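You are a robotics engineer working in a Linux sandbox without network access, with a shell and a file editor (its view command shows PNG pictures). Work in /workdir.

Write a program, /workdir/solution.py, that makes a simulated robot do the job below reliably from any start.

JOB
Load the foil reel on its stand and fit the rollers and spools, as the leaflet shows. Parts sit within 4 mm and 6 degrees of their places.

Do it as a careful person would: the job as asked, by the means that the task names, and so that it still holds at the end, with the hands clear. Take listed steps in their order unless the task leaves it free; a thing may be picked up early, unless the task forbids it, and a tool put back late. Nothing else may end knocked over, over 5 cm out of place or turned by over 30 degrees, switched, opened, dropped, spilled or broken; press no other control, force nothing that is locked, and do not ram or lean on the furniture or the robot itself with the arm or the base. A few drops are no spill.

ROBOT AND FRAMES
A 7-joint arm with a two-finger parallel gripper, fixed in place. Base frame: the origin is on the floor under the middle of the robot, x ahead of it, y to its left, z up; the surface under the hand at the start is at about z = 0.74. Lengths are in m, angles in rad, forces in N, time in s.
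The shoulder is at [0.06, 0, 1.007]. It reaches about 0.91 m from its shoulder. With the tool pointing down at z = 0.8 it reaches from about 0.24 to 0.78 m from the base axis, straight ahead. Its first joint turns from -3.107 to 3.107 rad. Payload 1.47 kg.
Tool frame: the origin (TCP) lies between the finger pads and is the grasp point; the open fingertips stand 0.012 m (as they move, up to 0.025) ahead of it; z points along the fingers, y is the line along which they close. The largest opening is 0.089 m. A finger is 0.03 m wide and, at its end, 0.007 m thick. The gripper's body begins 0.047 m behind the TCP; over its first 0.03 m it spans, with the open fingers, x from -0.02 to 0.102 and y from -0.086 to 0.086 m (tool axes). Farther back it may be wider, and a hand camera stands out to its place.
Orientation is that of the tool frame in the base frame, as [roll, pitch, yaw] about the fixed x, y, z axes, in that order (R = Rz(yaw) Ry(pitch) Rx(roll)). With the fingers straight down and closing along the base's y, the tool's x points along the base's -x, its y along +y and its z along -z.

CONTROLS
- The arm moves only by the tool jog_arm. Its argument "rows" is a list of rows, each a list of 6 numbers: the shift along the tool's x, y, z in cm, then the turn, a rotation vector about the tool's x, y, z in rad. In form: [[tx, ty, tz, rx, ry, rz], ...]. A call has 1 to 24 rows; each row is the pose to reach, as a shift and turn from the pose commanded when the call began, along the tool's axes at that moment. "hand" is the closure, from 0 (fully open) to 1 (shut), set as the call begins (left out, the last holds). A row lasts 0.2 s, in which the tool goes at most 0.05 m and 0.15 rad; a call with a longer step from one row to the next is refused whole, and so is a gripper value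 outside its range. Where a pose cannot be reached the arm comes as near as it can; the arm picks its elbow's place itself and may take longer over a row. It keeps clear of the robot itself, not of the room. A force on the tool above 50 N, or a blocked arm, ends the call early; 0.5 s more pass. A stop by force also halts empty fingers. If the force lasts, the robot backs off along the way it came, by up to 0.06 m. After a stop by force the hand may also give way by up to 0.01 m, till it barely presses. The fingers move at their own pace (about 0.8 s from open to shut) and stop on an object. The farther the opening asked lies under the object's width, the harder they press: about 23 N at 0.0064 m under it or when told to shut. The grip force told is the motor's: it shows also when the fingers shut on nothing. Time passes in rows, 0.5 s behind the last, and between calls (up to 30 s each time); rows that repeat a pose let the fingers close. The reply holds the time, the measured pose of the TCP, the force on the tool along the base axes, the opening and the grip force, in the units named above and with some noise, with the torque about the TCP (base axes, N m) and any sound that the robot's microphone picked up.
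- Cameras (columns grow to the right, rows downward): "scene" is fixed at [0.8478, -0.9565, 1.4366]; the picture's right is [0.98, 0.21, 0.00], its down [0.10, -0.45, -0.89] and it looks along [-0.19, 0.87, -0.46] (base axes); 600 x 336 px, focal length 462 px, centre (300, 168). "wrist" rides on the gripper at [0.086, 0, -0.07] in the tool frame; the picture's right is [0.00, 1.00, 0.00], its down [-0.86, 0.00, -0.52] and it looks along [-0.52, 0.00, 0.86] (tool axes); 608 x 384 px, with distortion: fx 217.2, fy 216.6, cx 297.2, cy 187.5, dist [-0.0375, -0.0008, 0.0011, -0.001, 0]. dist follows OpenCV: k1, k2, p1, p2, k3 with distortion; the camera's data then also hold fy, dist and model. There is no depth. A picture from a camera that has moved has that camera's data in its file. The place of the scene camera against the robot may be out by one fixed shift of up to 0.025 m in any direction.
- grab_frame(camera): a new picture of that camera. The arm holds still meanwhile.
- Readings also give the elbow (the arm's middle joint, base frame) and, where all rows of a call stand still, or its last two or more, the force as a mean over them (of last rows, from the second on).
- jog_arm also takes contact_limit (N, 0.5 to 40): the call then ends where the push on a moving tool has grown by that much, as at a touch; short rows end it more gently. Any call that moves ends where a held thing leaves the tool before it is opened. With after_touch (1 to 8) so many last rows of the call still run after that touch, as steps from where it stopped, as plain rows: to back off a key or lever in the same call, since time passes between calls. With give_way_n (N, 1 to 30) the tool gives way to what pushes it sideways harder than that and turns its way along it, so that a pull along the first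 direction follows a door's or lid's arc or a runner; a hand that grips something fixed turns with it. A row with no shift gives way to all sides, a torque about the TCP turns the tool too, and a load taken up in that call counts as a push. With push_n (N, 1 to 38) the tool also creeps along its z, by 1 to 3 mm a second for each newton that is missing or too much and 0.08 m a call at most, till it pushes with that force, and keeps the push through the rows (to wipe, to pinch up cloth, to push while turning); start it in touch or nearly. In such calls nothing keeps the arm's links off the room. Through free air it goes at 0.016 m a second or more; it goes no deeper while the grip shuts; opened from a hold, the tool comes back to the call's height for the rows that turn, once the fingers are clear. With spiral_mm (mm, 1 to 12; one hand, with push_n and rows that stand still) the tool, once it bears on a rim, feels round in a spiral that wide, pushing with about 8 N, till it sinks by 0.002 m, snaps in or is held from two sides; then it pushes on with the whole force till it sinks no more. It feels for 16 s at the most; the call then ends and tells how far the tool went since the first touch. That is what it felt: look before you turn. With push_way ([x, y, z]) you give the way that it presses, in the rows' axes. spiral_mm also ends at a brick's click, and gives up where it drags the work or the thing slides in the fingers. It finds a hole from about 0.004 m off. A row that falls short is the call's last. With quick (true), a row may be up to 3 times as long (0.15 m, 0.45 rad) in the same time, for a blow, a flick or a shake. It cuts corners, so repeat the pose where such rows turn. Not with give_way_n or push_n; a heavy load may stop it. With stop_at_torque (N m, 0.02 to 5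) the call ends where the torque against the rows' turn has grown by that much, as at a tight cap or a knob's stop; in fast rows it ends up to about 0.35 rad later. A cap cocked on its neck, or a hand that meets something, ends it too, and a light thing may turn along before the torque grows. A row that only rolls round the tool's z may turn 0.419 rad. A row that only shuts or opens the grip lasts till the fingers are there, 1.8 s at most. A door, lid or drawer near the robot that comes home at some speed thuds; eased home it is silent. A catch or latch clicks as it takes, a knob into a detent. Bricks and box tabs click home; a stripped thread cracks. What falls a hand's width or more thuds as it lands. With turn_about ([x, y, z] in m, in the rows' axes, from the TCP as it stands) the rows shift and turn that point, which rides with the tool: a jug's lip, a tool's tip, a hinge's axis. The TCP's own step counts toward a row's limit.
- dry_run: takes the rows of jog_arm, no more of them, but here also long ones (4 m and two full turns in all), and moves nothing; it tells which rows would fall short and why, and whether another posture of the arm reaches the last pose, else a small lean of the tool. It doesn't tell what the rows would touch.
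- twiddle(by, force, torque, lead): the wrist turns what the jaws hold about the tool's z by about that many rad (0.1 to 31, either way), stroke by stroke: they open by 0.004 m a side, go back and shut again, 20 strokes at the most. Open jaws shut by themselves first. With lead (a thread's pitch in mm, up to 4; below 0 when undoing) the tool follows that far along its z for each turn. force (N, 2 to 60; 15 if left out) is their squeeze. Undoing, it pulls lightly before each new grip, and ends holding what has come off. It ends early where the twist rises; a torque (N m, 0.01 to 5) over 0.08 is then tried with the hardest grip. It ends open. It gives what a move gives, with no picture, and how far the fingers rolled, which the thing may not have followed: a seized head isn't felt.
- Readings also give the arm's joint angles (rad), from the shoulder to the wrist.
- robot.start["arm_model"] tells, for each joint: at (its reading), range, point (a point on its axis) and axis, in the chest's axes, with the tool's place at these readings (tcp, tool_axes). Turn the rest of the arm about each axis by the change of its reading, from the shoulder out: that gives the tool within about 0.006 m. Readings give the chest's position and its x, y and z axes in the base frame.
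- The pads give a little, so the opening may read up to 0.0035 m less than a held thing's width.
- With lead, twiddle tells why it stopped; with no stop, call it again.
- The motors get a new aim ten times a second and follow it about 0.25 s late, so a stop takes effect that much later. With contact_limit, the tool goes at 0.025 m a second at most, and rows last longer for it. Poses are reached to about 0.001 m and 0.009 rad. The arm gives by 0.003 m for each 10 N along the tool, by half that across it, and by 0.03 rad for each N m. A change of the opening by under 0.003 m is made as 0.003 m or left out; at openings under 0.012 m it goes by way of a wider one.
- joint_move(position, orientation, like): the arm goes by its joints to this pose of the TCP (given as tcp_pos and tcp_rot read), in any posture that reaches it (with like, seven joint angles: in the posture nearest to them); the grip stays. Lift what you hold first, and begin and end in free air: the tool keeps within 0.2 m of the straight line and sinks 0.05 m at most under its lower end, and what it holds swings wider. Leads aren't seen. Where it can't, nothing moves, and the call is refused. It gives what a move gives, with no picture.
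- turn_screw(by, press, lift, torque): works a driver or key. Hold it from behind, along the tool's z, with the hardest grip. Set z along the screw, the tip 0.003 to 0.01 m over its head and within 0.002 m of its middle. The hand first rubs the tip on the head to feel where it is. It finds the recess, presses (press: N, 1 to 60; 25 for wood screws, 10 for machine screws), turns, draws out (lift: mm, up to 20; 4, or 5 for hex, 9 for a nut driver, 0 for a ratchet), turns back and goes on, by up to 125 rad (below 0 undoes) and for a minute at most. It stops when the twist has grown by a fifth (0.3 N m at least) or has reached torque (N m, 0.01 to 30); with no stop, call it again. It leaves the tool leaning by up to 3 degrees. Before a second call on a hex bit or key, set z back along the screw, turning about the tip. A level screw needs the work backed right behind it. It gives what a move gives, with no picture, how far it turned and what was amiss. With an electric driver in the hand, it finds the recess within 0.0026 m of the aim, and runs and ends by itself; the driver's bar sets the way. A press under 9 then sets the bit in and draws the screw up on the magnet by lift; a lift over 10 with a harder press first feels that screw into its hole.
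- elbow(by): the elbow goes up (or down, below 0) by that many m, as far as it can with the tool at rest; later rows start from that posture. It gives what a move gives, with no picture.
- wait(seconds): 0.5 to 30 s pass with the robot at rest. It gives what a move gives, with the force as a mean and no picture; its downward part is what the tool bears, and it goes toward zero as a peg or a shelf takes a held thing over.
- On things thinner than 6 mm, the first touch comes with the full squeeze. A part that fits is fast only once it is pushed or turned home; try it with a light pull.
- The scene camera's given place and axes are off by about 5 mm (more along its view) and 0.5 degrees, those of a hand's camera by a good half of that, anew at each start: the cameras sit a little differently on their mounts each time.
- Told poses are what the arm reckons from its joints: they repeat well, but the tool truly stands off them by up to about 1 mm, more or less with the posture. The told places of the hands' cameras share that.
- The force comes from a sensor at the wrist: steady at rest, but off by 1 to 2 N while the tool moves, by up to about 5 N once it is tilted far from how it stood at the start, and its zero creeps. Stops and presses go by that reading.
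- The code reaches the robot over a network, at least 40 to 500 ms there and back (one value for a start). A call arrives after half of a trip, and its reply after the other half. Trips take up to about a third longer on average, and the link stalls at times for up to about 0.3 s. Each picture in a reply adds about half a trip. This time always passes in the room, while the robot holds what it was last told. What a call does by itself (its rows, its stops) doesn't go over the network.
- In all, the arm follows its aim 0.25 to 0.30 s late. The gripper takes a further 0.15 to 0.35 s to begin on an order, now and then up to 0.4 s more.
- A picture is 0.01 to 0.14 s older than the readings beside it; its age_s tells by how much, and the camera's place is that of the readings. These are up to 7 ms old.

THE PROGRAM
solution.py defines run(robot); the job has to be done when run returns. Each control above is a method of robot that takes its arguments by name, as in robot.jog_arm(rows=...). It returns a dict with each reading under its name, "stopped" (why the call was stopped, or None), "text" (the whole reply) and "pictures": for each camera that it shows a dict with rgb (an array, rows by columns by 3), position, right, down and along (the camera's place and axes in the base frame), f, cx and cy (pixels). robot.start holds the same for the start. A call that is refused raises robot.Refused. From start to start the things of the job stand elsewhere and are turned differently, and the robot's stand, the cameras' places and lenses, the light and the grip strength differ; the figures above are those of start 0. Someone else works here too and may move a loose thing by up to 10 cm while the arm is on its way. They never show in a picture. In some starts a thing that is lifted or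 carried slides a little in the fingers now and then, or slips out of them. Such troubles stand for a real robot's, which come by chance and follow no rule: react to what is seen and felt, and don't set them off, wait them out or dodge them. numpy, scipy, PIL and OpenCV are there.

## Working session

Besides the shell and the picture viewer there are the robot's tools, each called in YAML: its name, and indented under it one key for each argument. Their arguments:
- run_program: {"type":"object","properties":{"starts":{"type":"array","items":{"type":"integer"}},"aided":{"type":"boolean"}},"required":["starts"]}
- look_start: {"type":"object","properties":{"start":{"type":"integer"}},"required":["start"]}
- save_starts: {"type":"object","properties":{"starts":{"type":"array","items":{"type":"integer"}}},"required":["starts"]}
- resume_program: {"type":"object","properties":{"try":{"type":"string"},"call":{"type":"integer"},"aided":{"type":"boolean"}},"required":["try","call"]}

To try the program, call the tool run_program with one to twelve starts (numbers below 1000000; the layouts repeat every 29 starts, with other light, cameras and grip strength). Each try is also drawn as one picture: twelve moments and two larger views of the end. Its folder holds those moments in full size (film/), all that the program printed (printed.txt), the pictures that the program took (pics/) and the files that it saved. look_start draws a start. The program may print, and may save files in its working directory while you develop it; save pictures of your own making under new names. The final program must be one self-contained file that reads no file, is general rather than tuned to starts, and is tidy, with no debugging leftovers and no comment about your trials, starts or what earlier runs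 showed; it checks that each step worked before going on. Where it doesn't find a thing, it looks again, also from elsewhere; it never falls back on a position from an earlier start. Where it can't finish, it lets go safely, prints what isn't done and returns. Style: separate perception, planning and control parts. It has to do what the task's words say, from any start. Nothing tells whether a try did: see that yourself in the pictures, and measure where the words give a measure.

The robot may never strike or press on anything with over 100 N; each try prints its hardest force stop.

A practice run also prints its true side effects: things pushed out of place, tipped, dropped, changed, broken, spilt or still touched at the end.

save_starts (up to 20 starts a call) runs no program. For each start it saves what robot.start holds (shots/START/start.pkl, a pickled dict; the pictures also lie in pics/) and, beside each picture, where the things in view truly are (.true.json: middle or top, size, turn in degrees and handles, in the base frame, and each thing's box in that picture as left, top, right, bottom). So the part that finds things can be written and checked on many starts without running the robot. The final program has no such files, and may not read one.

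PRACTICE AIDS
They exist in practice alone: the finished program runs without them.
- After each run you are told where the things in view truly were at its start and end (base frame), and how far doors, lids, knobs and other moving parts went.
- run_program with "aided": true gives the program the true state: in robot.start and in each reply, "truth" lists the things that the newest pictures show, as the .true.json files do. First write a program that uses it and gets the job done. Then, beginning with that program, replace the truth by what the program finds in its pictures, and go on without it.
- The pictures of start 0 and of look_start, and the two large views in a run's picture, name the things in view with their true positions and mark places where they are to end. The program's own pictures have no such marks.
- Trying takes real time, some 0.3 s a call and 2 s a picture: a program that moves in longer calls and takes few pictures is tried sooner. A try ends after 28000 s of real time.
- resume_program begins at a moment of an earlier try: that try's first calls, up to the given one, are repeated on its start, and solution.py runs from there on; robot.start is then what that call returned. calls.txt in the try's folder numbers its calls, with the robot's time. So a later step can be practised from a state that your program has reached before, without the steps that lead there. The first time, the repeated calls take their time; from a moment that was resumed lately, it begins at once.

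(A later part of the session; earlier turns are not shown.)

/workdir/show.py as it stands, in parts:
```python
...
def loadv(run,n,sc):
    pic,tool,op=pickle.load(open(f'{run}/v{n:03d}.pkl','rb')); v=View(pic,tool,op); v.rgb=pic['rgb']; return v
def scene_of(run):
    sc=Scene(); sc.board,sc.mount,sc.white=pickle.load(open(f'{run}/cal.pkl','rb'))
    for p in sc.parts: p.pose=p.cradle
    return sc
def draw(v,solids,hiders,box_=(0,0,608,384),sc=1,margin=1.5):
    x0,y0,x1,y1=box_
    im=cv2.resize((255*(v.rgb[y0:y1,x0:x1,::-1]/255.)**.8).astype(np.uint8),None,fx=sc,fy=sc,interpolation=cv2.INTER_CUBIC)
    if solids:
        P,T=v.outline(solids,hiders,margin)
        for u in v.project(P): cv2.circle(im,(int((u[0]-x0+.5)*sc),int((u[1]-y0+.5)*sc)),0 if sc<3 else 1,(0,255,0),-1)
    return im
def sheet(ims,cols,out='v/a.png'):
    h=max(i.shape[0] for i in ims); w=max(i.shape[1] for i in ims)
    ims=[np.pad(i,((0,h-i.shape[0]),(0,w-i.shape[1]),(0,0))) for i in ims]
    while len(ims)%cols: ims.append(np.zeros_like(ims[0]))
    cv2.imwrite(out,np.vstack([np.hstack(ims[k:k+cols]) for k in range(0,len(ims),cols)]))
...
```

run_program:
  starts: [0,2,4,7]

```text
start 0: the program ran to its end; ended at 623 s after 260 calls; force stops 0; side effects: reel paper on the floor; nest tray was pushed out of place; picture: runs/012_start0/film.png
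truly, at the start (base frame, m): cork brake disc middle [0.376, 0.257, 0.782], turned 45.0 degrees; core cone middle [0.477, 0.4, 0.806], turned 100.0 degrees; core cone middle [0.767, -0.11, 0.806], turned 170.0 degrees; narrow foil reel middle [0.384, 0.49, 0.812], turned 45.0 degrees; brass collar middle [0.689, -0.053, 0.771], turned 45.0 degrees; lock pin middle [0.773, 0.085, 0.761], turned -154.0 degrees; guide roller middle [0.308, 0.393, 0.763], turned -135.0 degrees; edge spool middle [0.834, -0.145, 0.767], turned -116.0 degrees; guide roller middle [0.262, 0.347, 0.763], turned -135.0 degrees; edge spool middle [0.844, -0.052, 0.767], turned 24.0 degrees; reel stand middle [0.573, 0.219, 0.816], turned -45.0 degrees; reel parts board middle [0.58, 0.198, 0.759], turned -45.0 degrees
truly, at the end (base frame, m): cork brake disc middle [0.558, 0.333, 0.847], turned 45.0 degrees; core cone middle [0.587, 0.304, 0.846], turned 54.0 degrees; core cone middle [0.766, -0.111, 0.806], turned -140.0 degrees; brass collar middle [0.689, -0.053, 0.771], turned 45.0 degrees; lock pin middle [0.773, 0.086, 0.761], turned -154.0 degrees; guide roller middle [0.308, 0.393, 0.763], turned -135.0 degrees; edge spool middle [0.834, -0.145, 0.767], turned -116.0 degrees; guide roller middle [0.262, 0.347, 0.763], turned -135.0 degrees; edge spool middle [0.844, -0.052, 0.767], turned 24.0 degrees; reel stand middle [0.573, 0.219, 0.816], turned -45.0 degrees; reel parts board middle [0.58, 0.198, 0.759], turned -45.0 degrees
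t=None d=None agree=0.09
    check foil reel at=None d=None agree=0.11
    check foil reel at=None d=None agree=0.12
    check foil reel at=None d=None agree=0.12
    check foil reel at=None d=None agree=0.12
    check foil reel at=None d=None agree=0.12
    check foil reel at=None d=None agree=0.11
    check foil reel at=None d=None agree=0.1
    check foil reel at=None d=None agree=0.1
    check foil reel at=None d=None agree=0.12
    check foil reel at=None d=None agree=0.11
    check foil reel at=None d=None agree=0.12
    check foil reel at=None d=None agree=0.12
    check foil reel at=None d=None agree=0.12
    check foil reel at=None d=None agree=0.13
    check foil reel at=None d=None agree=0.12
    check foil reel at=None d=None agree=0.15
    search foil reel at=None t=1.2
    swing [ 1.63  0.06  0.    2.63  1.69 -0.73  0.47] [ 1.47  0.06  0.16  2.63  1.69 -0.74  0.47] [ 0.28  0.4   0.32 -0.08  0.02 -0.14]
  view 78 t=611
    register d=[-0.05  0.18 -0.11 -0.05 -0.01  0.05]
  view 79 t=616
    register d=[ 0.24  0.   -0.24 -0.06  0.03  0.02]
    check foil reel at=None d=None agree=0.17
    check foil reel at=None d=None agree=0.2
    check foil reel at=None d=None agree=0.2
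    check foil reel at=None d=None agree=0.2
    check foil reel at=None d=None agree=0.2
    check foil reel at=None d=None agree=0.2
    check foil reel at=None d=None agree=0.2
    check foil reel at=None d=None agree=0.2
    check foil reel at=None d=None agree=0.2
    check foil reel at=None d=None agree=0.2
    check foil reel at=None d=None agree=0.2
    check foil reel at=None d=None agree=0.2
    check foil reel at=None d=None agree=0.2
    check foil reel at=None d=None agree=0.2
    check foil reel at=None d=None agree=0.2
    check foil reel at=None d=None agree=0.2
    check foil reel at=None d=None agree=0.2
    check foil reel at=None d=None agree=0.2
    check foil reel at=None d=None agree=0.2
    check foil reel at=None d=None agree=0.2
    check foil reel at=None d=None agree=0.2
    check foil reel at=None d=None agree=0.2
    check foil reel at=None d=None agree=0.2
    check foil reel at=None d=None agree=0.2
    check foil reel at=None d=None agree=0.2
    check foil reel at=None d=None agree=0.2
    check foil reel at=None d=None agree=0.2
    search foil reel at=None t=1.06
foil reel: it was not found
Stopped: the foil reel could not be fitted.
Not done: foil reel, core cone, brass collar, lock pin, guide roller, guide roller, edge spool, edge spool.

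start 2: the program ran to its end; ended at 274 s after 117 calls; force stops 0; side effects: none; picture: runs/012_start2/film.png
truly, at the start (base frame, m): cork brake disc middle [0.341, 0.222, 0.782], turned 45.0 degrees; core cone middle [0.442, 0.364, 0.806], turned 99.0 degrees; core cone middle [0.732, -0.145, 0.806], turned 171.0 degrees; narrow foil reel middle [0.348, 0.454, 0.812], turned 45.0 degrees; brass collar middle [0.654, -0.088, 0.771], turned 45.0 degrees; lock pin middle [0.662, -0.021, 0.761], turned 155.0 degrees; guide roller middle [0.273, 0.358, 0.763], turned -135.0 degrees; edge spool middle [0.817, -0.086, 0.767], turned 166.0 degrees; guide roller middle [0.227, 0.312, 0.763], turned -135.0 degrees; edge spool middle [0.884, -0.02, 0.767], turned 81.0 degrees; reel stand middle [0.537, 0.184, 0.816], turned -45.0 degrees
truly, at the end (base frame, m): cork brake disc middle [0.522, 0.298, 0.847], turned 45.0 degrees; core cone middle [0.551, 0.269, 0.847], turned -138.0 degrees; core cone middle [0.731, -0.147, 0.806], turned -140.0 degrees; narrow foil reel middle [0.579, 0.242, 0.846], turned -137.0 degrees; brass collar middle [0.654, -0.088, 0.771], turned 45.0 degrees; lock pin middle [0.662, -0.021, 0.761], turned 155.0 degrees; guide roller middle [0.273, 0.358, 0.763], turned -135.0 degrees; edge spool middle [0.817, -0.086, 0.767], turned 166.0 degrees; guide roller middle [0.227, 0.312, 0.763], turned -135.0 degrees; edge spool middle [0.884, -0.02, 0.767], turned 81.0 degrees; reel stand middle [0.537, 0.184, 0.816], turned -45.0 degrees; reel parts board middle [0.544, 0.163, 0.759], turned -45.0 degrees; reel stand leaflet middle [0.898, 0.29, 0.873], turned -52.0 degrees
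ee=True push=[ 1.12 -2.7   0.99] beside=[ 0.   -0.29  0.11]
    insert left=0.14 free=True push=[ 1.12 -1.85  2.39] beside=[ 0.   -0.89  0.51]
    opening 38.9 -> 38.4 F=0.1
  view 16 t=251
    register d=[ 0.04 -0.58 -0.24  0.06 -0.03  0.08]
    check foil reel at=[-31.26  80.11  93.92   1.     0.    -0.01] d=[ 0.01  0.91 -1.67] agree=0.84
    confirm errors=[1.04 1.1  0.36] seated=True
-- call 104 t=251: core cone
== core cone 0.7s G1.2 [32.5   0.   17.76  1.    0.    0.  ] take z[ 0. -0. -1.] x[-1.    0.01 -0.  ] c0.3 leave z[-0.  0. -1.] x[-1.  0.  0.] c0.1
    opening 52.0 -> 52.4 F=0.1
core cone: there is no free way there
-- call 105 t=253: core cone
== core cone 0.6s G1.2 [32.5   0.   17.76  1.    0.    0.  ] take z[ 0. -0. -1.] x[-1.    0.01 -0.  ] c0.3 leave z[-0.  0. -1.] x[-1.  0.  0.] c0.1
    opening 52.0 -> 52.4 F=0.1
core cone: there is no free way there
-- call 106 t=255: core cone
== core cone 0.7s G1.2 [32.5   0.   17.76  1.    0.    0.  ] take z[ 0. -0. -1.] x[-1.    0.01 -0.  ] c0.3 leave z[-0.  0. -1.] x[-1.  0.  0.] c0.1
    opening 52.0 -> 52.4 F=0.1
core cone: there is no free way there
-- call 107 t=257: core cone
== core cone 0.7s G1.2 [32.5   0.   17.76  1.    0.    0.  ] take z[ 0. -0. -1.] x[-1.    0.01 -0.  ] c0.3 leave z[-0.  0. -1.] x[-1.  0.  0.] c0.1
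    opening 52.0 -> 52.4 F=0.0
core cone: there is no free way there
-- call 108 t=258: core cone
== core cone 0.6s G1.2 [32.5   0.   17.76  1.    0.    0.  ] take z[ 0. -0. -1.] x[-1.    0.01 -0.  ] c0.3 leave z[-0.  0. -1.] x[-1.  0.  0.] c0.1
    opening 52.0 -> 52.4 F=0.1
core cone: there is no free way there
-- call 109 t=260: core cone
== core cone 0.6s G1.2 [32.5   0.   17.76  1.    0.    0.  ] take z[ 0. -0. -1.] x[-1.    0.01 -0.  ] c0.3 leave z[-0.  0. -1.] x[-1.  0.  0.] c0.1
    opening 52.0 -> 52.4 F=0.0
core cone: there is no free way there
-- call 110 t=262: core cone
== core cone 0.7s G1.2 [32.5   0.   17.76  1.    0.    0.  ] take z[ 0. -0. -1.] x[-1.    0.01 -0.  ] c0.3 leave z[-0.  0. -1.] x[-1.  0.  0.] c0.1
    opening 52.0 -> 52.4 F=0.1
core cone: there is no free way there
-- call 111 t=264: core cone
== core cone 0.7s G1.2 [32.5   0.   17.76  1.    0.    0.  ] take z[ 0. -0. -1.] x[-1.    0.01 -0.  ] c0.3 leave z[-0.  0. -1.] x[-1.  0.  0.] c0.1
    opening 52.0 -> 52.4 F=0.0
core cone: there is no free way there
Stopped: the core cone could not be fitted.
Not done: core cone, brass collar, lock pin, guide roller, guide roller, edge spool, edge spool.

start 4: the program ran to its end; ended at 163 s after 56 calls; force stops 0; side effects: none; picture: runs/012_start4/film.png
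truly, at the start (base frame, m): cork brake disc middle [0.306, 0.257, 0.782], turned 45.0 degrees; core cone middle [0.406, 0.4, 0.806], turned 100.0 degrees; core cone middle [0.697, -0.11, 0.806], turned 170.0 degrees; narrow foil reel middle [0.313, 0.49, 0.812], turned 45.0 degrees; brass collar middle [0.619, -0.053, 0.771], turned 45.0 degrees; lock pin middle [0.767, 0.013, 0.761], turned -64.0 degrees; guide roller middle [0.237, 0.393, 0.763], turned -135.0 degrees; edge spool middle [0.827, -0.165, 0.752], turned -129.0 degrees; guide roller middle [0.191, 0.347, 0.763], turned -135.0 degrees; edge spool middle [0.789, -0.079, 0.767], turned 86.0 degrees; reel stand middle [0.502, 0.219, 0.816], turned -45.0 degrees; reel parts board middle [0.509, 0.198, 0.759], turned -45.0 degrees
truly, at the end (base frame, m): cork brake disc middle [0.411, 0.313, 0.764], turned -79.0 degrees; core cone middle [0.406, 0.4, 0.806], turned 94.0 degrees; core cone middle [0.697, -0.11, 0.806], turned 176.0 degrees; narrow foil reel middle [0.313, 0.49, 0.812], turned 45.0 degrees; brass collar middle [0.619, -0.053, 0.771], turned 45.0 degrees; lock pin middle [0.767, 0.013, 0.761], turned -64.0 degrees; guide roller middle [0.237, 0.393, 0.763], turned -135.0 degrees; edge spool middle [0.827, -0.165, 0.752], turned -129.0 degrees; guide roller middle [0.191, 0.347, 0.763], turned -135.0 degrees; edge spool middle [0.789, -0.079, 0.767], turned 86.0 degrees; reel stand middle [0.502, 0.219, 0.816], turned -45.0 degrees; reel parts board middle [0.509, 0.198, 0.759], turned -45.0 degrees
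e agree=0.19
    check cork brake disc at=None d=None agree=0.17
    search cork brake disc at=[-151.12   11.32   11.18   -0.26   -0.      0.97] t=0.63
== cork brake disc 0.6s NONE
== cork brake disc 0.6s NONE
cork brake disc: no grasp reaches it
-- call 50 t=146: cork brake disc
  view 20 t=153
    register d=[-0.39 -0.08  0.13  0.04 -0.06  0.02]
  view 21 t=156
    register d=[-0.4   0.57  0.09 -0.08 -0.08 -0.01]
    check cork brake disc at=None d=None agree=0.07
    check cork brake disc at=None d=None agree=0.11
    check cork brake disc at=None d=None agree=0.09
    check cork brake disc at=None d=None agree=0.09
    check cork brake disc at=None d=None agree=0.12
    check cork brake disc at=None d=None agree=0.13
    check cork brake disc at=None d=None agree=0.11
    check cork brake disc at=None d=None agree=0.08
    check cork brake disc at=None d=None agree=0.08
    check cork brake disc at=None d=None agree=0.07
    check cork brake disc at=None d=None agree=0.09
    check cork brake disc at=None d=None agree=0.09
    check cork brake disc at=None d=None agree=0.08
    check cork brake disc at=None d=None agree=0.11
    check cork brake disc at=None d=None agree=0.08
    check cork brake disc at=None d=None agree=0.08
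    check cork brake disc at=None d=None agree=0.1
    check cork brake disc at=None d=None agree=0.08
    check cork brake disc at=None d=None agree=0.11
    check cork brake disc at=None d=None agree=0.1
    check cork brake disc at=None d=None agree=0.11
    check cork brake disc at=None d=None agree=0.11
    check cork brake disc at=None d=None agree=0.1
    check cork brake disc at=None d=None agree=0.13
    check cork brake disc at=None d=None agree=0.12
    check cork brake disc at=None d=None agree=0.13
    check cork brake disc at=None d=None agree=0.14
    check cork brake disc at=None d=None agree=0.13
    check cork brake disc at=None d=None agree=0.11
    check cork brake disc at=None d=None agree=0.18
    check cork brake disc at=None d=None agree=0.18
    check cork brake disc at=None d=None agree=0.21
    check cork brake disc at=None d=None agree=0.25
    search cork brake disc at=[-151.25   11.33   11.03   -0.25   -0.      0.97] t=0.73
== cork brake disc 0.6s NONE
== cork brake disc 0.6s NONE
cork brake disc: no grasp reaches it
Stopped: the cork brake disc could not be fitted.
Not done: cork brake disc, core cone, foil reel, core cone, brass collar, lock pin, guide roller, guide roller, edge spool, edge spool.

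start 7: the program ran to its end; ended at 568 s after 253 calls; force stops 0; side effects: none; picture: runs/012_start7/film.png
truly, at the start (base frame, m): cork brake disc middle [0.341, 0.364, 0.782], turned 45.0 degrees; core cone middle [0.442, 0.506, 0.806], turned 100.0 degrees; core cone middle [0.732, -0.004, 0.806], turned 170.0 degrees; narrow foil reel middle [0.348, 0.596, 0.812], turned 45.0 degrees; brass collar middle [0.654, 0.053, 0.771], turned 45.0 degrees; lock pin middle [0.691, 0.221, 0.761], turned 138.0 degrees; guide roller middle [0.273, 0.499, 0.763], turned -135.0 degrees; edge spool middle [0.777, 0.101, 0.767], turned 102.0 degrees; guide roller middle [0.227, 0.453, 0.763], turned -135.0 degrees; edge spool middle [0.853, 0.184, 0.767], turned -51.0 degrees; reel stand middle [0.537, 0.325, 0.816], turned -45.0 degrees; reel parts board middle [0.544, 0.304, 0.759], turned -45.0 degrees
truly, at the end (base frame, m): cork brake disc middle [0.523, 0.439, 0.847], turned -135.0 degrees; core cone middle [0.551, 0.411, 0.847], turned 45.0 degrees; core cone middle [0.731, -0.005, 0.806], turned -140.0 degrees; narrow foil reel middle [0.703, 0.232, 0.8], turned -59.0 degrees; brass collar middle [0.654, 0.053, 0.771], turned 45.0 degrees; lock pin middle [0.566, 0.168, 0.759], turned 139.0 degrees; guide roller middle [0.273, 0.499, 0.763], turned -135.0 degrees; edge spool middle [0.777, 0.101, 0.767], turned 103.0 degrees; guide roller middle [0.227, 0.453, 0.763], turned -135.0 degrees; edge spool middle [0.853, 0.184, 0.767], turned -51.0 degrees; reel stand middle [0.537, 0.325, 0.816], turned -45.0 degrees; reel parts board middle [0.544, 0.304, 0.759], turned -45.0 degrees; reel stand leaflet middle [0.934, 0.398,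 0.873], turned -55.0 degrees

    check foil reel at=None d=None agree=0.09
    check foil reel at=None d=None agree=0.1
    check foil reel at=None d=None agree=0.06
    check foil reel at=None d=None agree=0.07
    check foil reel at=None d=None agree=0.04
    check foil reel at=None d=None agree=0.06
    check foil reel at=None d=None agree=0.05
    check foil reel at=None d=None agree=0.05
    check foil reel at=None d=None agree=0.1
    check foil reel at=None d=None agree=0.09
    check foil reel at=None d=None agree=0.07
    check foil reel at=None d=None agree=0.08
    check foil reel at=None d=None agree=0.07
    check foil reel at=None d=None agree=0.09
    check foil reel at=None d=None agree=0.16
    check foil reel at=None d=None agree=0.09
    check foil reel at=None d=None agree=0.1
    search foil reel at=None t=1.54
  view 72 t=558
    register d=[-0.35 -0.45  0.28 -0.01  0.    0.07]
  view 73 t=561
    register d=[-0.4   0.68 -0.14 -0.07 -0.02  0.02]
    check foil reel at=None d=None agree=0.18
    check foil reel at=None d=None agree=0.23
    check foil reel at=None d=None agree=0.23
    check foil reel at=None d=None agree=0.23
    check foil reel at=None d=None agree=0.23
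    check foil reel at=None d=None agree=0.23
    check foil reel at=None d=None agree=0.23
    check foil reel at=None d=None agree=0.23
    check foil reel at=None d=None agree=0.23
    check foil reel at=None d=None agree=0.23
    check foil reel at=None d=None agree=0.23
    check foil reel at=None d=None agree=0.23
    check foil reel at=None d=None agree=0.23
    check foil reel at=None d=None agree=0.23
    check foil reel at=None d=None agree=0.23
    check foil reel at=None d=None agree=0.23
    check foil reel at=None d=None agree=0.23
    check foil reel at=None d=None agree=0.23
    check foil reel at=None d=None agree=0.23
    check foil reel at=None d=None agree=0.23
    check foil reel at=None d=None agree=0.23
    check foil reel at=None d=None agree=0.23
    check foil reel at=None d=None agree=0.23
    check foil reel at=None d=None agree=0.23
    check foil reel at=None d=None agree=0.23
    check foil reel at=None d=None agree=0.23
    check foil reel at=None d=None agree=0.23
    search foil reel at=[ 92.43 260.6   48.07  -0.86   0.5    0.01] t=0.92
== foil reel 0.1s NONE
== foil reel 0.1s NONE
foil reel: no grasp reaches it
Stopped: the foil reel could not be fitted.
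Not done: foil reel, core cone, brass collar, lock pin, guide roller, guide roller, edge spool, edge spool.
```

```bash
cd /workdir; for s in 0 4 7; do echo "=== $s"; grep -v "register d\|^  view\|at=None d=None\|    check\|insert.*True\|swing\|  search" runs/012_start$s/printed.txt | head -52 | cut -c1-200; done
```

```text
=== 0
    calibrate agree=True mount=[ 1.98 -1.66 -0.67 -0.11 -0.3  -0.08] board=[579.94 197.34 751.97   0.01   0.01 -45.09] white=[ 0.06 -0.26  4.78]
-- call 13 t=31: cork brake disc
== cork brake disc 0.9s G1.6 [12.    0.   10.83 -1.    0.    0.  ] take z[-0.01  0.   -1.  ] x[-1.    0.    0.01] c0.0 leave z[ 0. -0. -1.] x[-1. -0. -0.] c0.4
    opening 76.0 -> 76.0 F=0.0
    opening 0.0 -> 59.7 F=23.0
    gripped opening=59.7 force=[0.5 0.1 0.5] q=[ 0.57  0.12  0.08  2.47 -0.04  0.56 -1.67]
    fit_held firm=0.76 loose=0.76 slide=[-0.36 -0.13 -0.21]
    held d=[-0.25 -0.12 -0.29  0.    0.51  0.09] agree=0.76 t=0.06
    opening 69.0 -> 68.6 F=0.1
    confirm errors=[1.21 0.66 0.25] seated=True
-- call 45 t=111: core cone
== core cone 0.6s G1.3 [15.05  0.   10.66 -1.    0.    0.  ] take z[-0.  0. -1.] x[-1.  0.  0.] c0.0 leave z[ 0. -0. -1.] x[-1. -0. -0.] c0.0
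    opening 89.0 -> 88.5 F=0.0
    opening 0.0 -> 74.5 F=23.1
    gripped opening=74.5 force=[-0.1  0.2  0.6] q=[ 0.68  0.53  0.06  1.76 -0.04  0.84 -1.6 ]
    fit_held firm=0.78 loose=0.83 slide=[ 0.32 -0.18  0.52]
    held d=[ 0.02 -0.12  0.35  0.   -0.27  0.21] agree=0.83 t=0.1
    opening 83.6 -> 83.9 F=0.0
    confirm errors=[0.17 0.3  0.06] seated=True
-- call 73 t=186: foil reel
== foil reel 2.0s G0.8 [ 35.24 -43.99  33.13  -0.77   0.    -0.64] take z[-0.64  0.77 -0.  ] x[-0.77 -0.64 -0.  ] c1.1 leave z[-0.64  0.75 -0.13] x[-0.77 -0.63  0.11] c3.4
    opening 48.0 -> 48.0 F=0.1
    opening 0.0 -> 29.6 F=22.8
    gripped opening=29.6 force=[1.4 0.2 3. ] q=[0.48 0.55 0.1  2.28 2.2  1.35 1.8 ]
    STOP stopped in row 6: the held thing left the tool; the commanded pose is  [0.6, 0.3, 0.0]
foil reel: it slipped out of the fingers
-- call 87 t=217: foil reel
== foil reel 2.6s G1.5 [-36.    44.51  35.39   0.77  -0.    -0.64] take z[ 0.73  0.38 -0.57] x[0.47 0.33 0.82] c1.0 leave z[-0.64  0.75 -0.13] x[ 0.77  0.63 -0.11] c3.0
    opening 47.0 -> 47.2 F=0.1
foil reel: it is not where it was
-- call 106 t=261: foil reel
    STOP the held thing left the tool; the commanded pose is now the measured o [-1.7, 1.3, 1.4]
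== foil reel 0.7s G0.8 [ 35.24 -43.99  33.13  -0.77   0.    -0.64] take z[ 0.72  0.63 -0.3 ] x[-0.61  0.78  0.17] c4.9 leave z[-0.64  0.75 -0.13] x[-0.77 -0.63  0.11] c3.4
    opening 48.0 -> 47.2 F=0.1
foil reel: it is not where it was
-- call 147 t=353: foil reel
== foil reel 1.5s G0.8 [ 35.24 -43.99  33.13  -0.77   0.    -0.64] take z[-0.64  0.77  0.05] x[-0.76 -0.64  0.06] c1.0 leave z[-0.64  0.75 -0.13] x[-0.77 -0.63  0.11] c3.4
    opening 48.0 -> 47.2 F=0.0
foil reel: it is not where it was
-- call 164 t=394: foil reel
== foil reel 2.4s G0.8 [ 35.24 -43.99  33.13  -0.77   0.    -0.64] take z[-0.64  0.77  0.05] x[-0.76 -0.64  0.06] c1.0 leave z[-0.64  0.75 -0.13] x[-0.77 -0.63  0.11] c3.4
    opening 48.0 -> 47.2 F=0.0
foil reel: it is not where it was
-- call 181 t=441: foil reel
foil reel: it was not found
-- call 218 t=530: foil reel
== foil reel 0.1s NONE
== foil reel 0.1s NONE
foil reel: no grasp reaches it
-- call 222 t=539: foil reel
foil reel: it was not found
Stopped: the foil reel could not be fitted.
=== 4
    calibrate agree=True mount=[ 0.69  2.53 -4.17 -0.03 -0.17  0.19] board=[508.66 196.75 751.71  -0.08   0.1  -45.16] white=[ 0.08 -0.25  4.82]
-- call 13 t=30: cork brake disc
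== cork brake disc 1.0s G1.6 [-12.     0.    10.83  -1.     0.     0.  ] take z[-0.  0. -1.] x[-1.  0.  0.] c0.0 leave z[-0.  0. -1.] x[ 1. -0. -0.] c0.4
    opening 76.0 -> 76.0 F=0.0
    opening 0.0 -> 59.6 F=27.5
    gripped opening=59.6 force=[ 0.1  0.2 -0.1] q=[ 0.82 -0.03  0.02  2.66 -0.01  0.51 -1.5 ]
    STOP the held thing left the tool; the commanded pose is now the measured o [0.9, -0.8, 0.6]
cork brake disc: it slipped out of the fingers
-- call 26 t=55: cork brake disc
== cork brake disc 0.3s NONE
== cork brake disc 0.3s NONE
cork brake disc: no grasp reaches it
-- call 30 t=60: cork brake disc
== cork brake disc 0.3s NONE
== cork brake disc 0.3s NONE
cork brake disc: no grasp reaches it
-- call 34 t=67: cork brake disc
== cork brake disc 0.3s NONE
== cork brake disc 25.0s NONE
cork brake disc: no grasp reaches it
-- call 38 t=75: cork brake disc
== cork brake disc 0.3s NONE
== cork brake disc 23.8s NONE
cork brake disc: no grasp reaches it
-- call 42 t=108: cork brake disc
== cork brake disc 0.5s NONE
== cork brake disc 0.5s NONE
cork brake disc: no grasp reaches it
-- call 46 t=138: cork brake disc
== cork brake disc 0.6s NONE
== cork brake disc 0.6s NONE
cork brake disc: no grasp reaches it
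-- call 50 t=146: cork brake disc
== cork brake disc 0.6s NONE
== cork brake disc 0.6s NONE
cork brake disc: no grasp reaches it
Stopped: the cork brake disc could not be fitted.
Not done: cork brake disc, core cone, foil reel, core cone, brass collar, lock pin, guide roller, guide roller, edge spool, edge spool.
=== 7
    calibrate agree=True mount=[-0.1   0.75  5.08 -0.01 -0.34 -0.18] board=[543.85 303.12 751.11  -0.11   0.07 -45.18] white=[ 0.07 -0.22  4.77]
-- call 15 t=31: cork brake disc
== cork brake disc 1.4s G1.6 [-12.     0.    10.83  -1.     0.     0.  ] take z[-0.01 -0.   -1.  ] x[-1.   -0.    0.01] c0.0 leave z[-0.  0. -1.] x[ 1. -0. -0.] c0.4
    opening 76.0 -> 76.0 F=0.1
    opening 0.0 -> 59.6 F=27.9
    gripped opening=59.6 force=[-0.1 -0.2  0.3] q=[ 0.91  0.26  0.03  2.28 -0.03  0.6  -1.39]
    fit_held firm=0.53 loose=0.62 slide=[-1.33 -0.11  1.65]
    held d=[-0.73 -0.08 -0.94  0.   -1.4   0.18] agree=0.62 t=0.05
    opening 69.0 -> 68.4 F=0.0
    confirm errors=[0.91 0.12 0.39] seated=True
-- call 45 t=112: core cone
== core cone 1.0s G1.3 [15.05  0.   10.66 -1.    0.    0.  ] take z[-0.  0. -1.] x[-1.  0.  0.] c0.0 leave z[ 0. -0. -1.] x[-1. -0. -0.] c0.0
    opening 89.0 -> 88.4 F=0.1
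    opening 0.0 -> 74.3 F=27.7
    gripped opening=74.3 force=[-0.3  0.   0.4] q=[ 0.86  0.7   0.05  1.49 -0.04  0.95 -1.43]
    fit_held firm=0.69 loose=0.81 slide=[ 0.55 -0.59  0.65]
    held d=[ 0.19 -0.39  0.7  -0.   -1.3   0.24] agree=0.81 t=0.12
    opening 83.6 -> 84.1 F=0.1
    confirm errors=[0.14 0.11 0.11] seated=True
-- call 74 t=186: foil reel
== foil reel 1.0s G0.5 [ 29.57 -45.75  44.79  -0.64   0.    -0.77] take z[-0.77  0.64  0.  ] x[-0.64 -0.77  0.  ] c1.1 leave z[-0.77  0.63 -0.11] x[-0.64 -0.75  0.13] c2.9
    opening 44.5 -> 44.8 F=0.0
    opening 0.0 -> 27.5 F=28.1
    gripped opening=27.5 force=[-1.7  0.5  4.9] q=[0.67 0.67 0.1  2.02 2.17 1.26 1.9 ]
    fit_held firm=0.26 loose=0.36 slide=[-5.85  0.38 -4.1 ]
    held d=None agree=0.13 t=3.28
foil reel: it does not show in the hand as it should
    STOP stopped in row 13: the force on the tool changed by as much as was ask [-1.7, 1.4, 0.5]
    opening 38.5 -> 38.9 F=0.6
-- call 95 t=231: foil reel
== foil reel 1.4s G0.4 [-28.93  45.46  42.69   0.64  -0.    -0.77] take z[-0.77  0.6  -0.22] x[ 0.64  0.72 -0.26] c4.4 leave z[-0.77  0.63 -0.11] x[ 0.64  0.75 -0.13] c3.4
    opening 45.1 -> 45.2 F=0.7
foil reel: it is not where it was
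-- call 100 t=241: foil reel
== foil reel 1.4s G0.8 [ 32.53 -45.04  39.37  -0.71   0.    -0.71] take z[-0.7   0.71  0.05] x[-0.71 -0.71  0.05] c1.0 leave z[-0.71  0.7  -0.12] x[-0.71 -0.7   0.12] c2.9
    opening 45.9 -> 45.2 F=0.0
foil reel: it is not where it was
-- call 115 t=275: foil reel
== foil reel 0.2s NONE
== foil reel 0.2s NONE
foil reel: no grasp reaches it
-- call 135 t=322: foil reel
foil reel: it was not found
-- call 173 t=401: foil reel
== foil reel 0.1s NONE
== foil reel 0.1s NONE
foil reel: no grasp reaches it
-- call 188 t=436: foil reel
foil reel: it was not found
-- call 233 t=524: foil reel
== foil reel 0.1s NONE
== foil reel 0.1s NONE
```

```bash
cd /workdir; export OMP_NUM_THREADS=1; for s in 0 7; do grep -B1 -A14 "== foil" runs/012_start$s/printed.txt | head -50 | grep -v register | cut -c1-150; done; cat > t1.py <<'E'
from show import *
ims=[]
for run,ns in (('runs/012_start0',(14,15,16)),('runs/012_start7',(14,15,16)),('runs/012_start2',(14,15,16))):
    sc=scene_of(run)
    for n in ns:
        v=loadv(run,n,sc); ims.append(cv2.resize(draw(v,[],[]),None,fx=.7,fy=.7,interpolation=cv2.INTER_AREA))
sheet(ims,3)
E
python t1.py
```

```text
-- call 73 t=186: foil reel
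== foil reel 2.0s G0.8 [ 35.24 -43.99  33.13  -0.77   0.    -0.64] take z[-0.64  0.77 -0.  ] x[-0.77 -0.64 -0.  ] c1.1 leave z[-0.64  0.75 -0.13] x[-0
    opening 48.0 -> 48.0 F=0.1
  view 14 t=201
    check foil reel at=[-344.61   66.57   59.84    1.     -0.     -0.  ] d=[ 0.78 -1.03 -0.48] agree=0.67
    opening 0.0 -> 29.6 F=22.8
    gripped opening=29.6 force=[1.4 0.2 3. ] q=[0.48 0.55 0.1  2.28 2.2  1.35 1.8 ]
    STOP stopped in row 6: the held thing left the tool; the commanded pose is  [0.6, 0.3, 0.0]
foil reel: it slipped out of the fingers
-- call 87 t=217: foil reel
  view 15 t=223
  view 16 t=226
    check foil reel at=None d=None agree=0.67
--
    search foil reel at=[-473.88   48.58   35.67   -0.11    0.01    0.99] t=2.56
== foil reel 2.6s G1.5 [-36.    44.51  35.39   0.77  -0.    -0.64] take z[ 0.73  0.38 -0.57] x[0.47 0.33 0.82] c1.0 leave z[-0.64  0.75 -0.13] x[ 0.77
    opening 47.0 -> 47.2 F=0.1
  view 21 t=261
    check foil reel at=None d=None agree=0.11
foil reel: it is not where it was
-- call 106 t=261: foil reel
    STOP the held thing left the tool; the commanded pose is now the measured o [-1.7, 1.3, 1.4]
    swing [ 1.63  0.78  0.    1.19 -0.65  1.52  2.2 ] [ 1.61  0.88  0.01  1.11 -0.77  1.53  2.14] [  7.05 -23.16  29.87   1.5    6.58  -4.13]
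  view 22 t=267
    check foil reel at=None d=None agree=0.11
    check foil reel at=None d=None agree=0.11
    check foil reel at=None d=None agree=0.11
    check foil reel at=None d=None agree=0.11
--
    search foil reel at=[96.19 48.82 60.   -0.    1.   -0.07] t=1.41
== foil reel 0.7s G0.8 [ 35.24 -43.99  33.13  -0.77   0.    -0.64] take z[ 0.72  0.63 -0.3 ] x[-0.61  0.78  0.17] c4.9 leave z[-0.64  0.75 -0.13] x[-0
    opening 48.0 -> 47.2 F=0.1
  view 37 t=353
    check foil reel at=None d=None agree=0.1
foil reel: it is not where it was
-- call 147 t=353: foil reel
  view 38 t=361
  view 39 t=365
    check foil reel at=None d=None agree=0.19
    check foil reel at=None d=None agree=0.19
    check foil reel at=None d=None agree=0.22
    check foil reel at=None d=None agree=0.22
-- call 74 t=186: foil reel
== foil reel 1.0s G0.5 [ 29.57 -45.75  44.79  -0.64   0.    -0.77] take z[-0.77  0.64  0.  ] x[-0.64 -0.77  0.  ] c1.1 leave z[-0.77  0.63 -0.11] x[-0
    opening 44.5 -> 44.8 F=0.0
  view 13 t=199
    check foil reel at=[-344.24   66.63   58.69    1.      0.     -0.  ] d=[ 0.66 -1.1  -1.79] agree=0.73
    opening 0.0 -> 27.5 F=28.1
    gripped opening=27.5 force=[-1.7  0.5  4.9] q=[0.67 0.67 0.1  2.02 2.17 1.26 1.9 ]
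  view 14 t=219
    fit_held firm=0.26 loose=0.36 slide=[-5.85  0.38 -4.1 ]
    held d=None agree=0.13 t=3.28
foil reel: it does not show in the hand as it should
    STOP stopped in row 13: the force on the tool changed by as much as was ask [-1.7, 1.4, 0.5]
    opening 38.5 -> 38.9 F=0.6
-- call 95 t=231: foil reel
== foil reel 1.4s G0.4 [-28.93  45.46  42.69   0.64  -0.    -0.77] take z[-0.77  0.6  -0.22] x[ 0.64  0.72 -0.26] c4.4 leave z[-0.77  0.63 -0.11] x[ 0
    opening 45.1 -> 45.2 F=0.7
    swing [-0.1   1.4   0.    0.46  1.29  1.71 -0.06] [-0.14  1.4   0.18  0.47  1.12  1.67 -0.04] [-0.56 -0.99  0.03  0.02 -0.09 -0.06]
  view 15 t=241
    check foil reel at=None d=None agree=0.13
foil reel: it is not where it was
-- call 100 t=241: foil reel
  view 16 t=246
  view 17 t=249
    check foil reel at=None d=None agree=0.17
    check foil reel at=None d=None agree=0.13
    check foil reel at=None d=None agree=0.12
--
    search foil reel at=[50.06 10.95 73.72  1.   -0.   -0.07] t=2.66
== foil reel 1.4s G0.8 [ 32.53 -45.04  39.37  -0.71   0.    -0.71] take z[-0.7   0.71  0.05] x[-0.71 -0.71  0.05] c1.0 leave z[-0.71  0.7  -0.12] x[-0
    opening 45.9 -> 45.2 F=0.0
  view 20 t=275
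    check foil reel at=None d=None agree=0.16
foil reel: it is not where it was
-- call 115 t=275: foil reel
  view 21 t=283
  view 22 t=286
    check foil reel at=None d=None agree=0.14
    check foil reel at=None d=None agree=0.09
    check foil reel at=None d=None agree=0.09
    check foil reel at=None d=None agree=0.09
--
    search foil reel at=[655.82 166.31  48.1   -0.25   0.97  -0.  ] t=0.38
```

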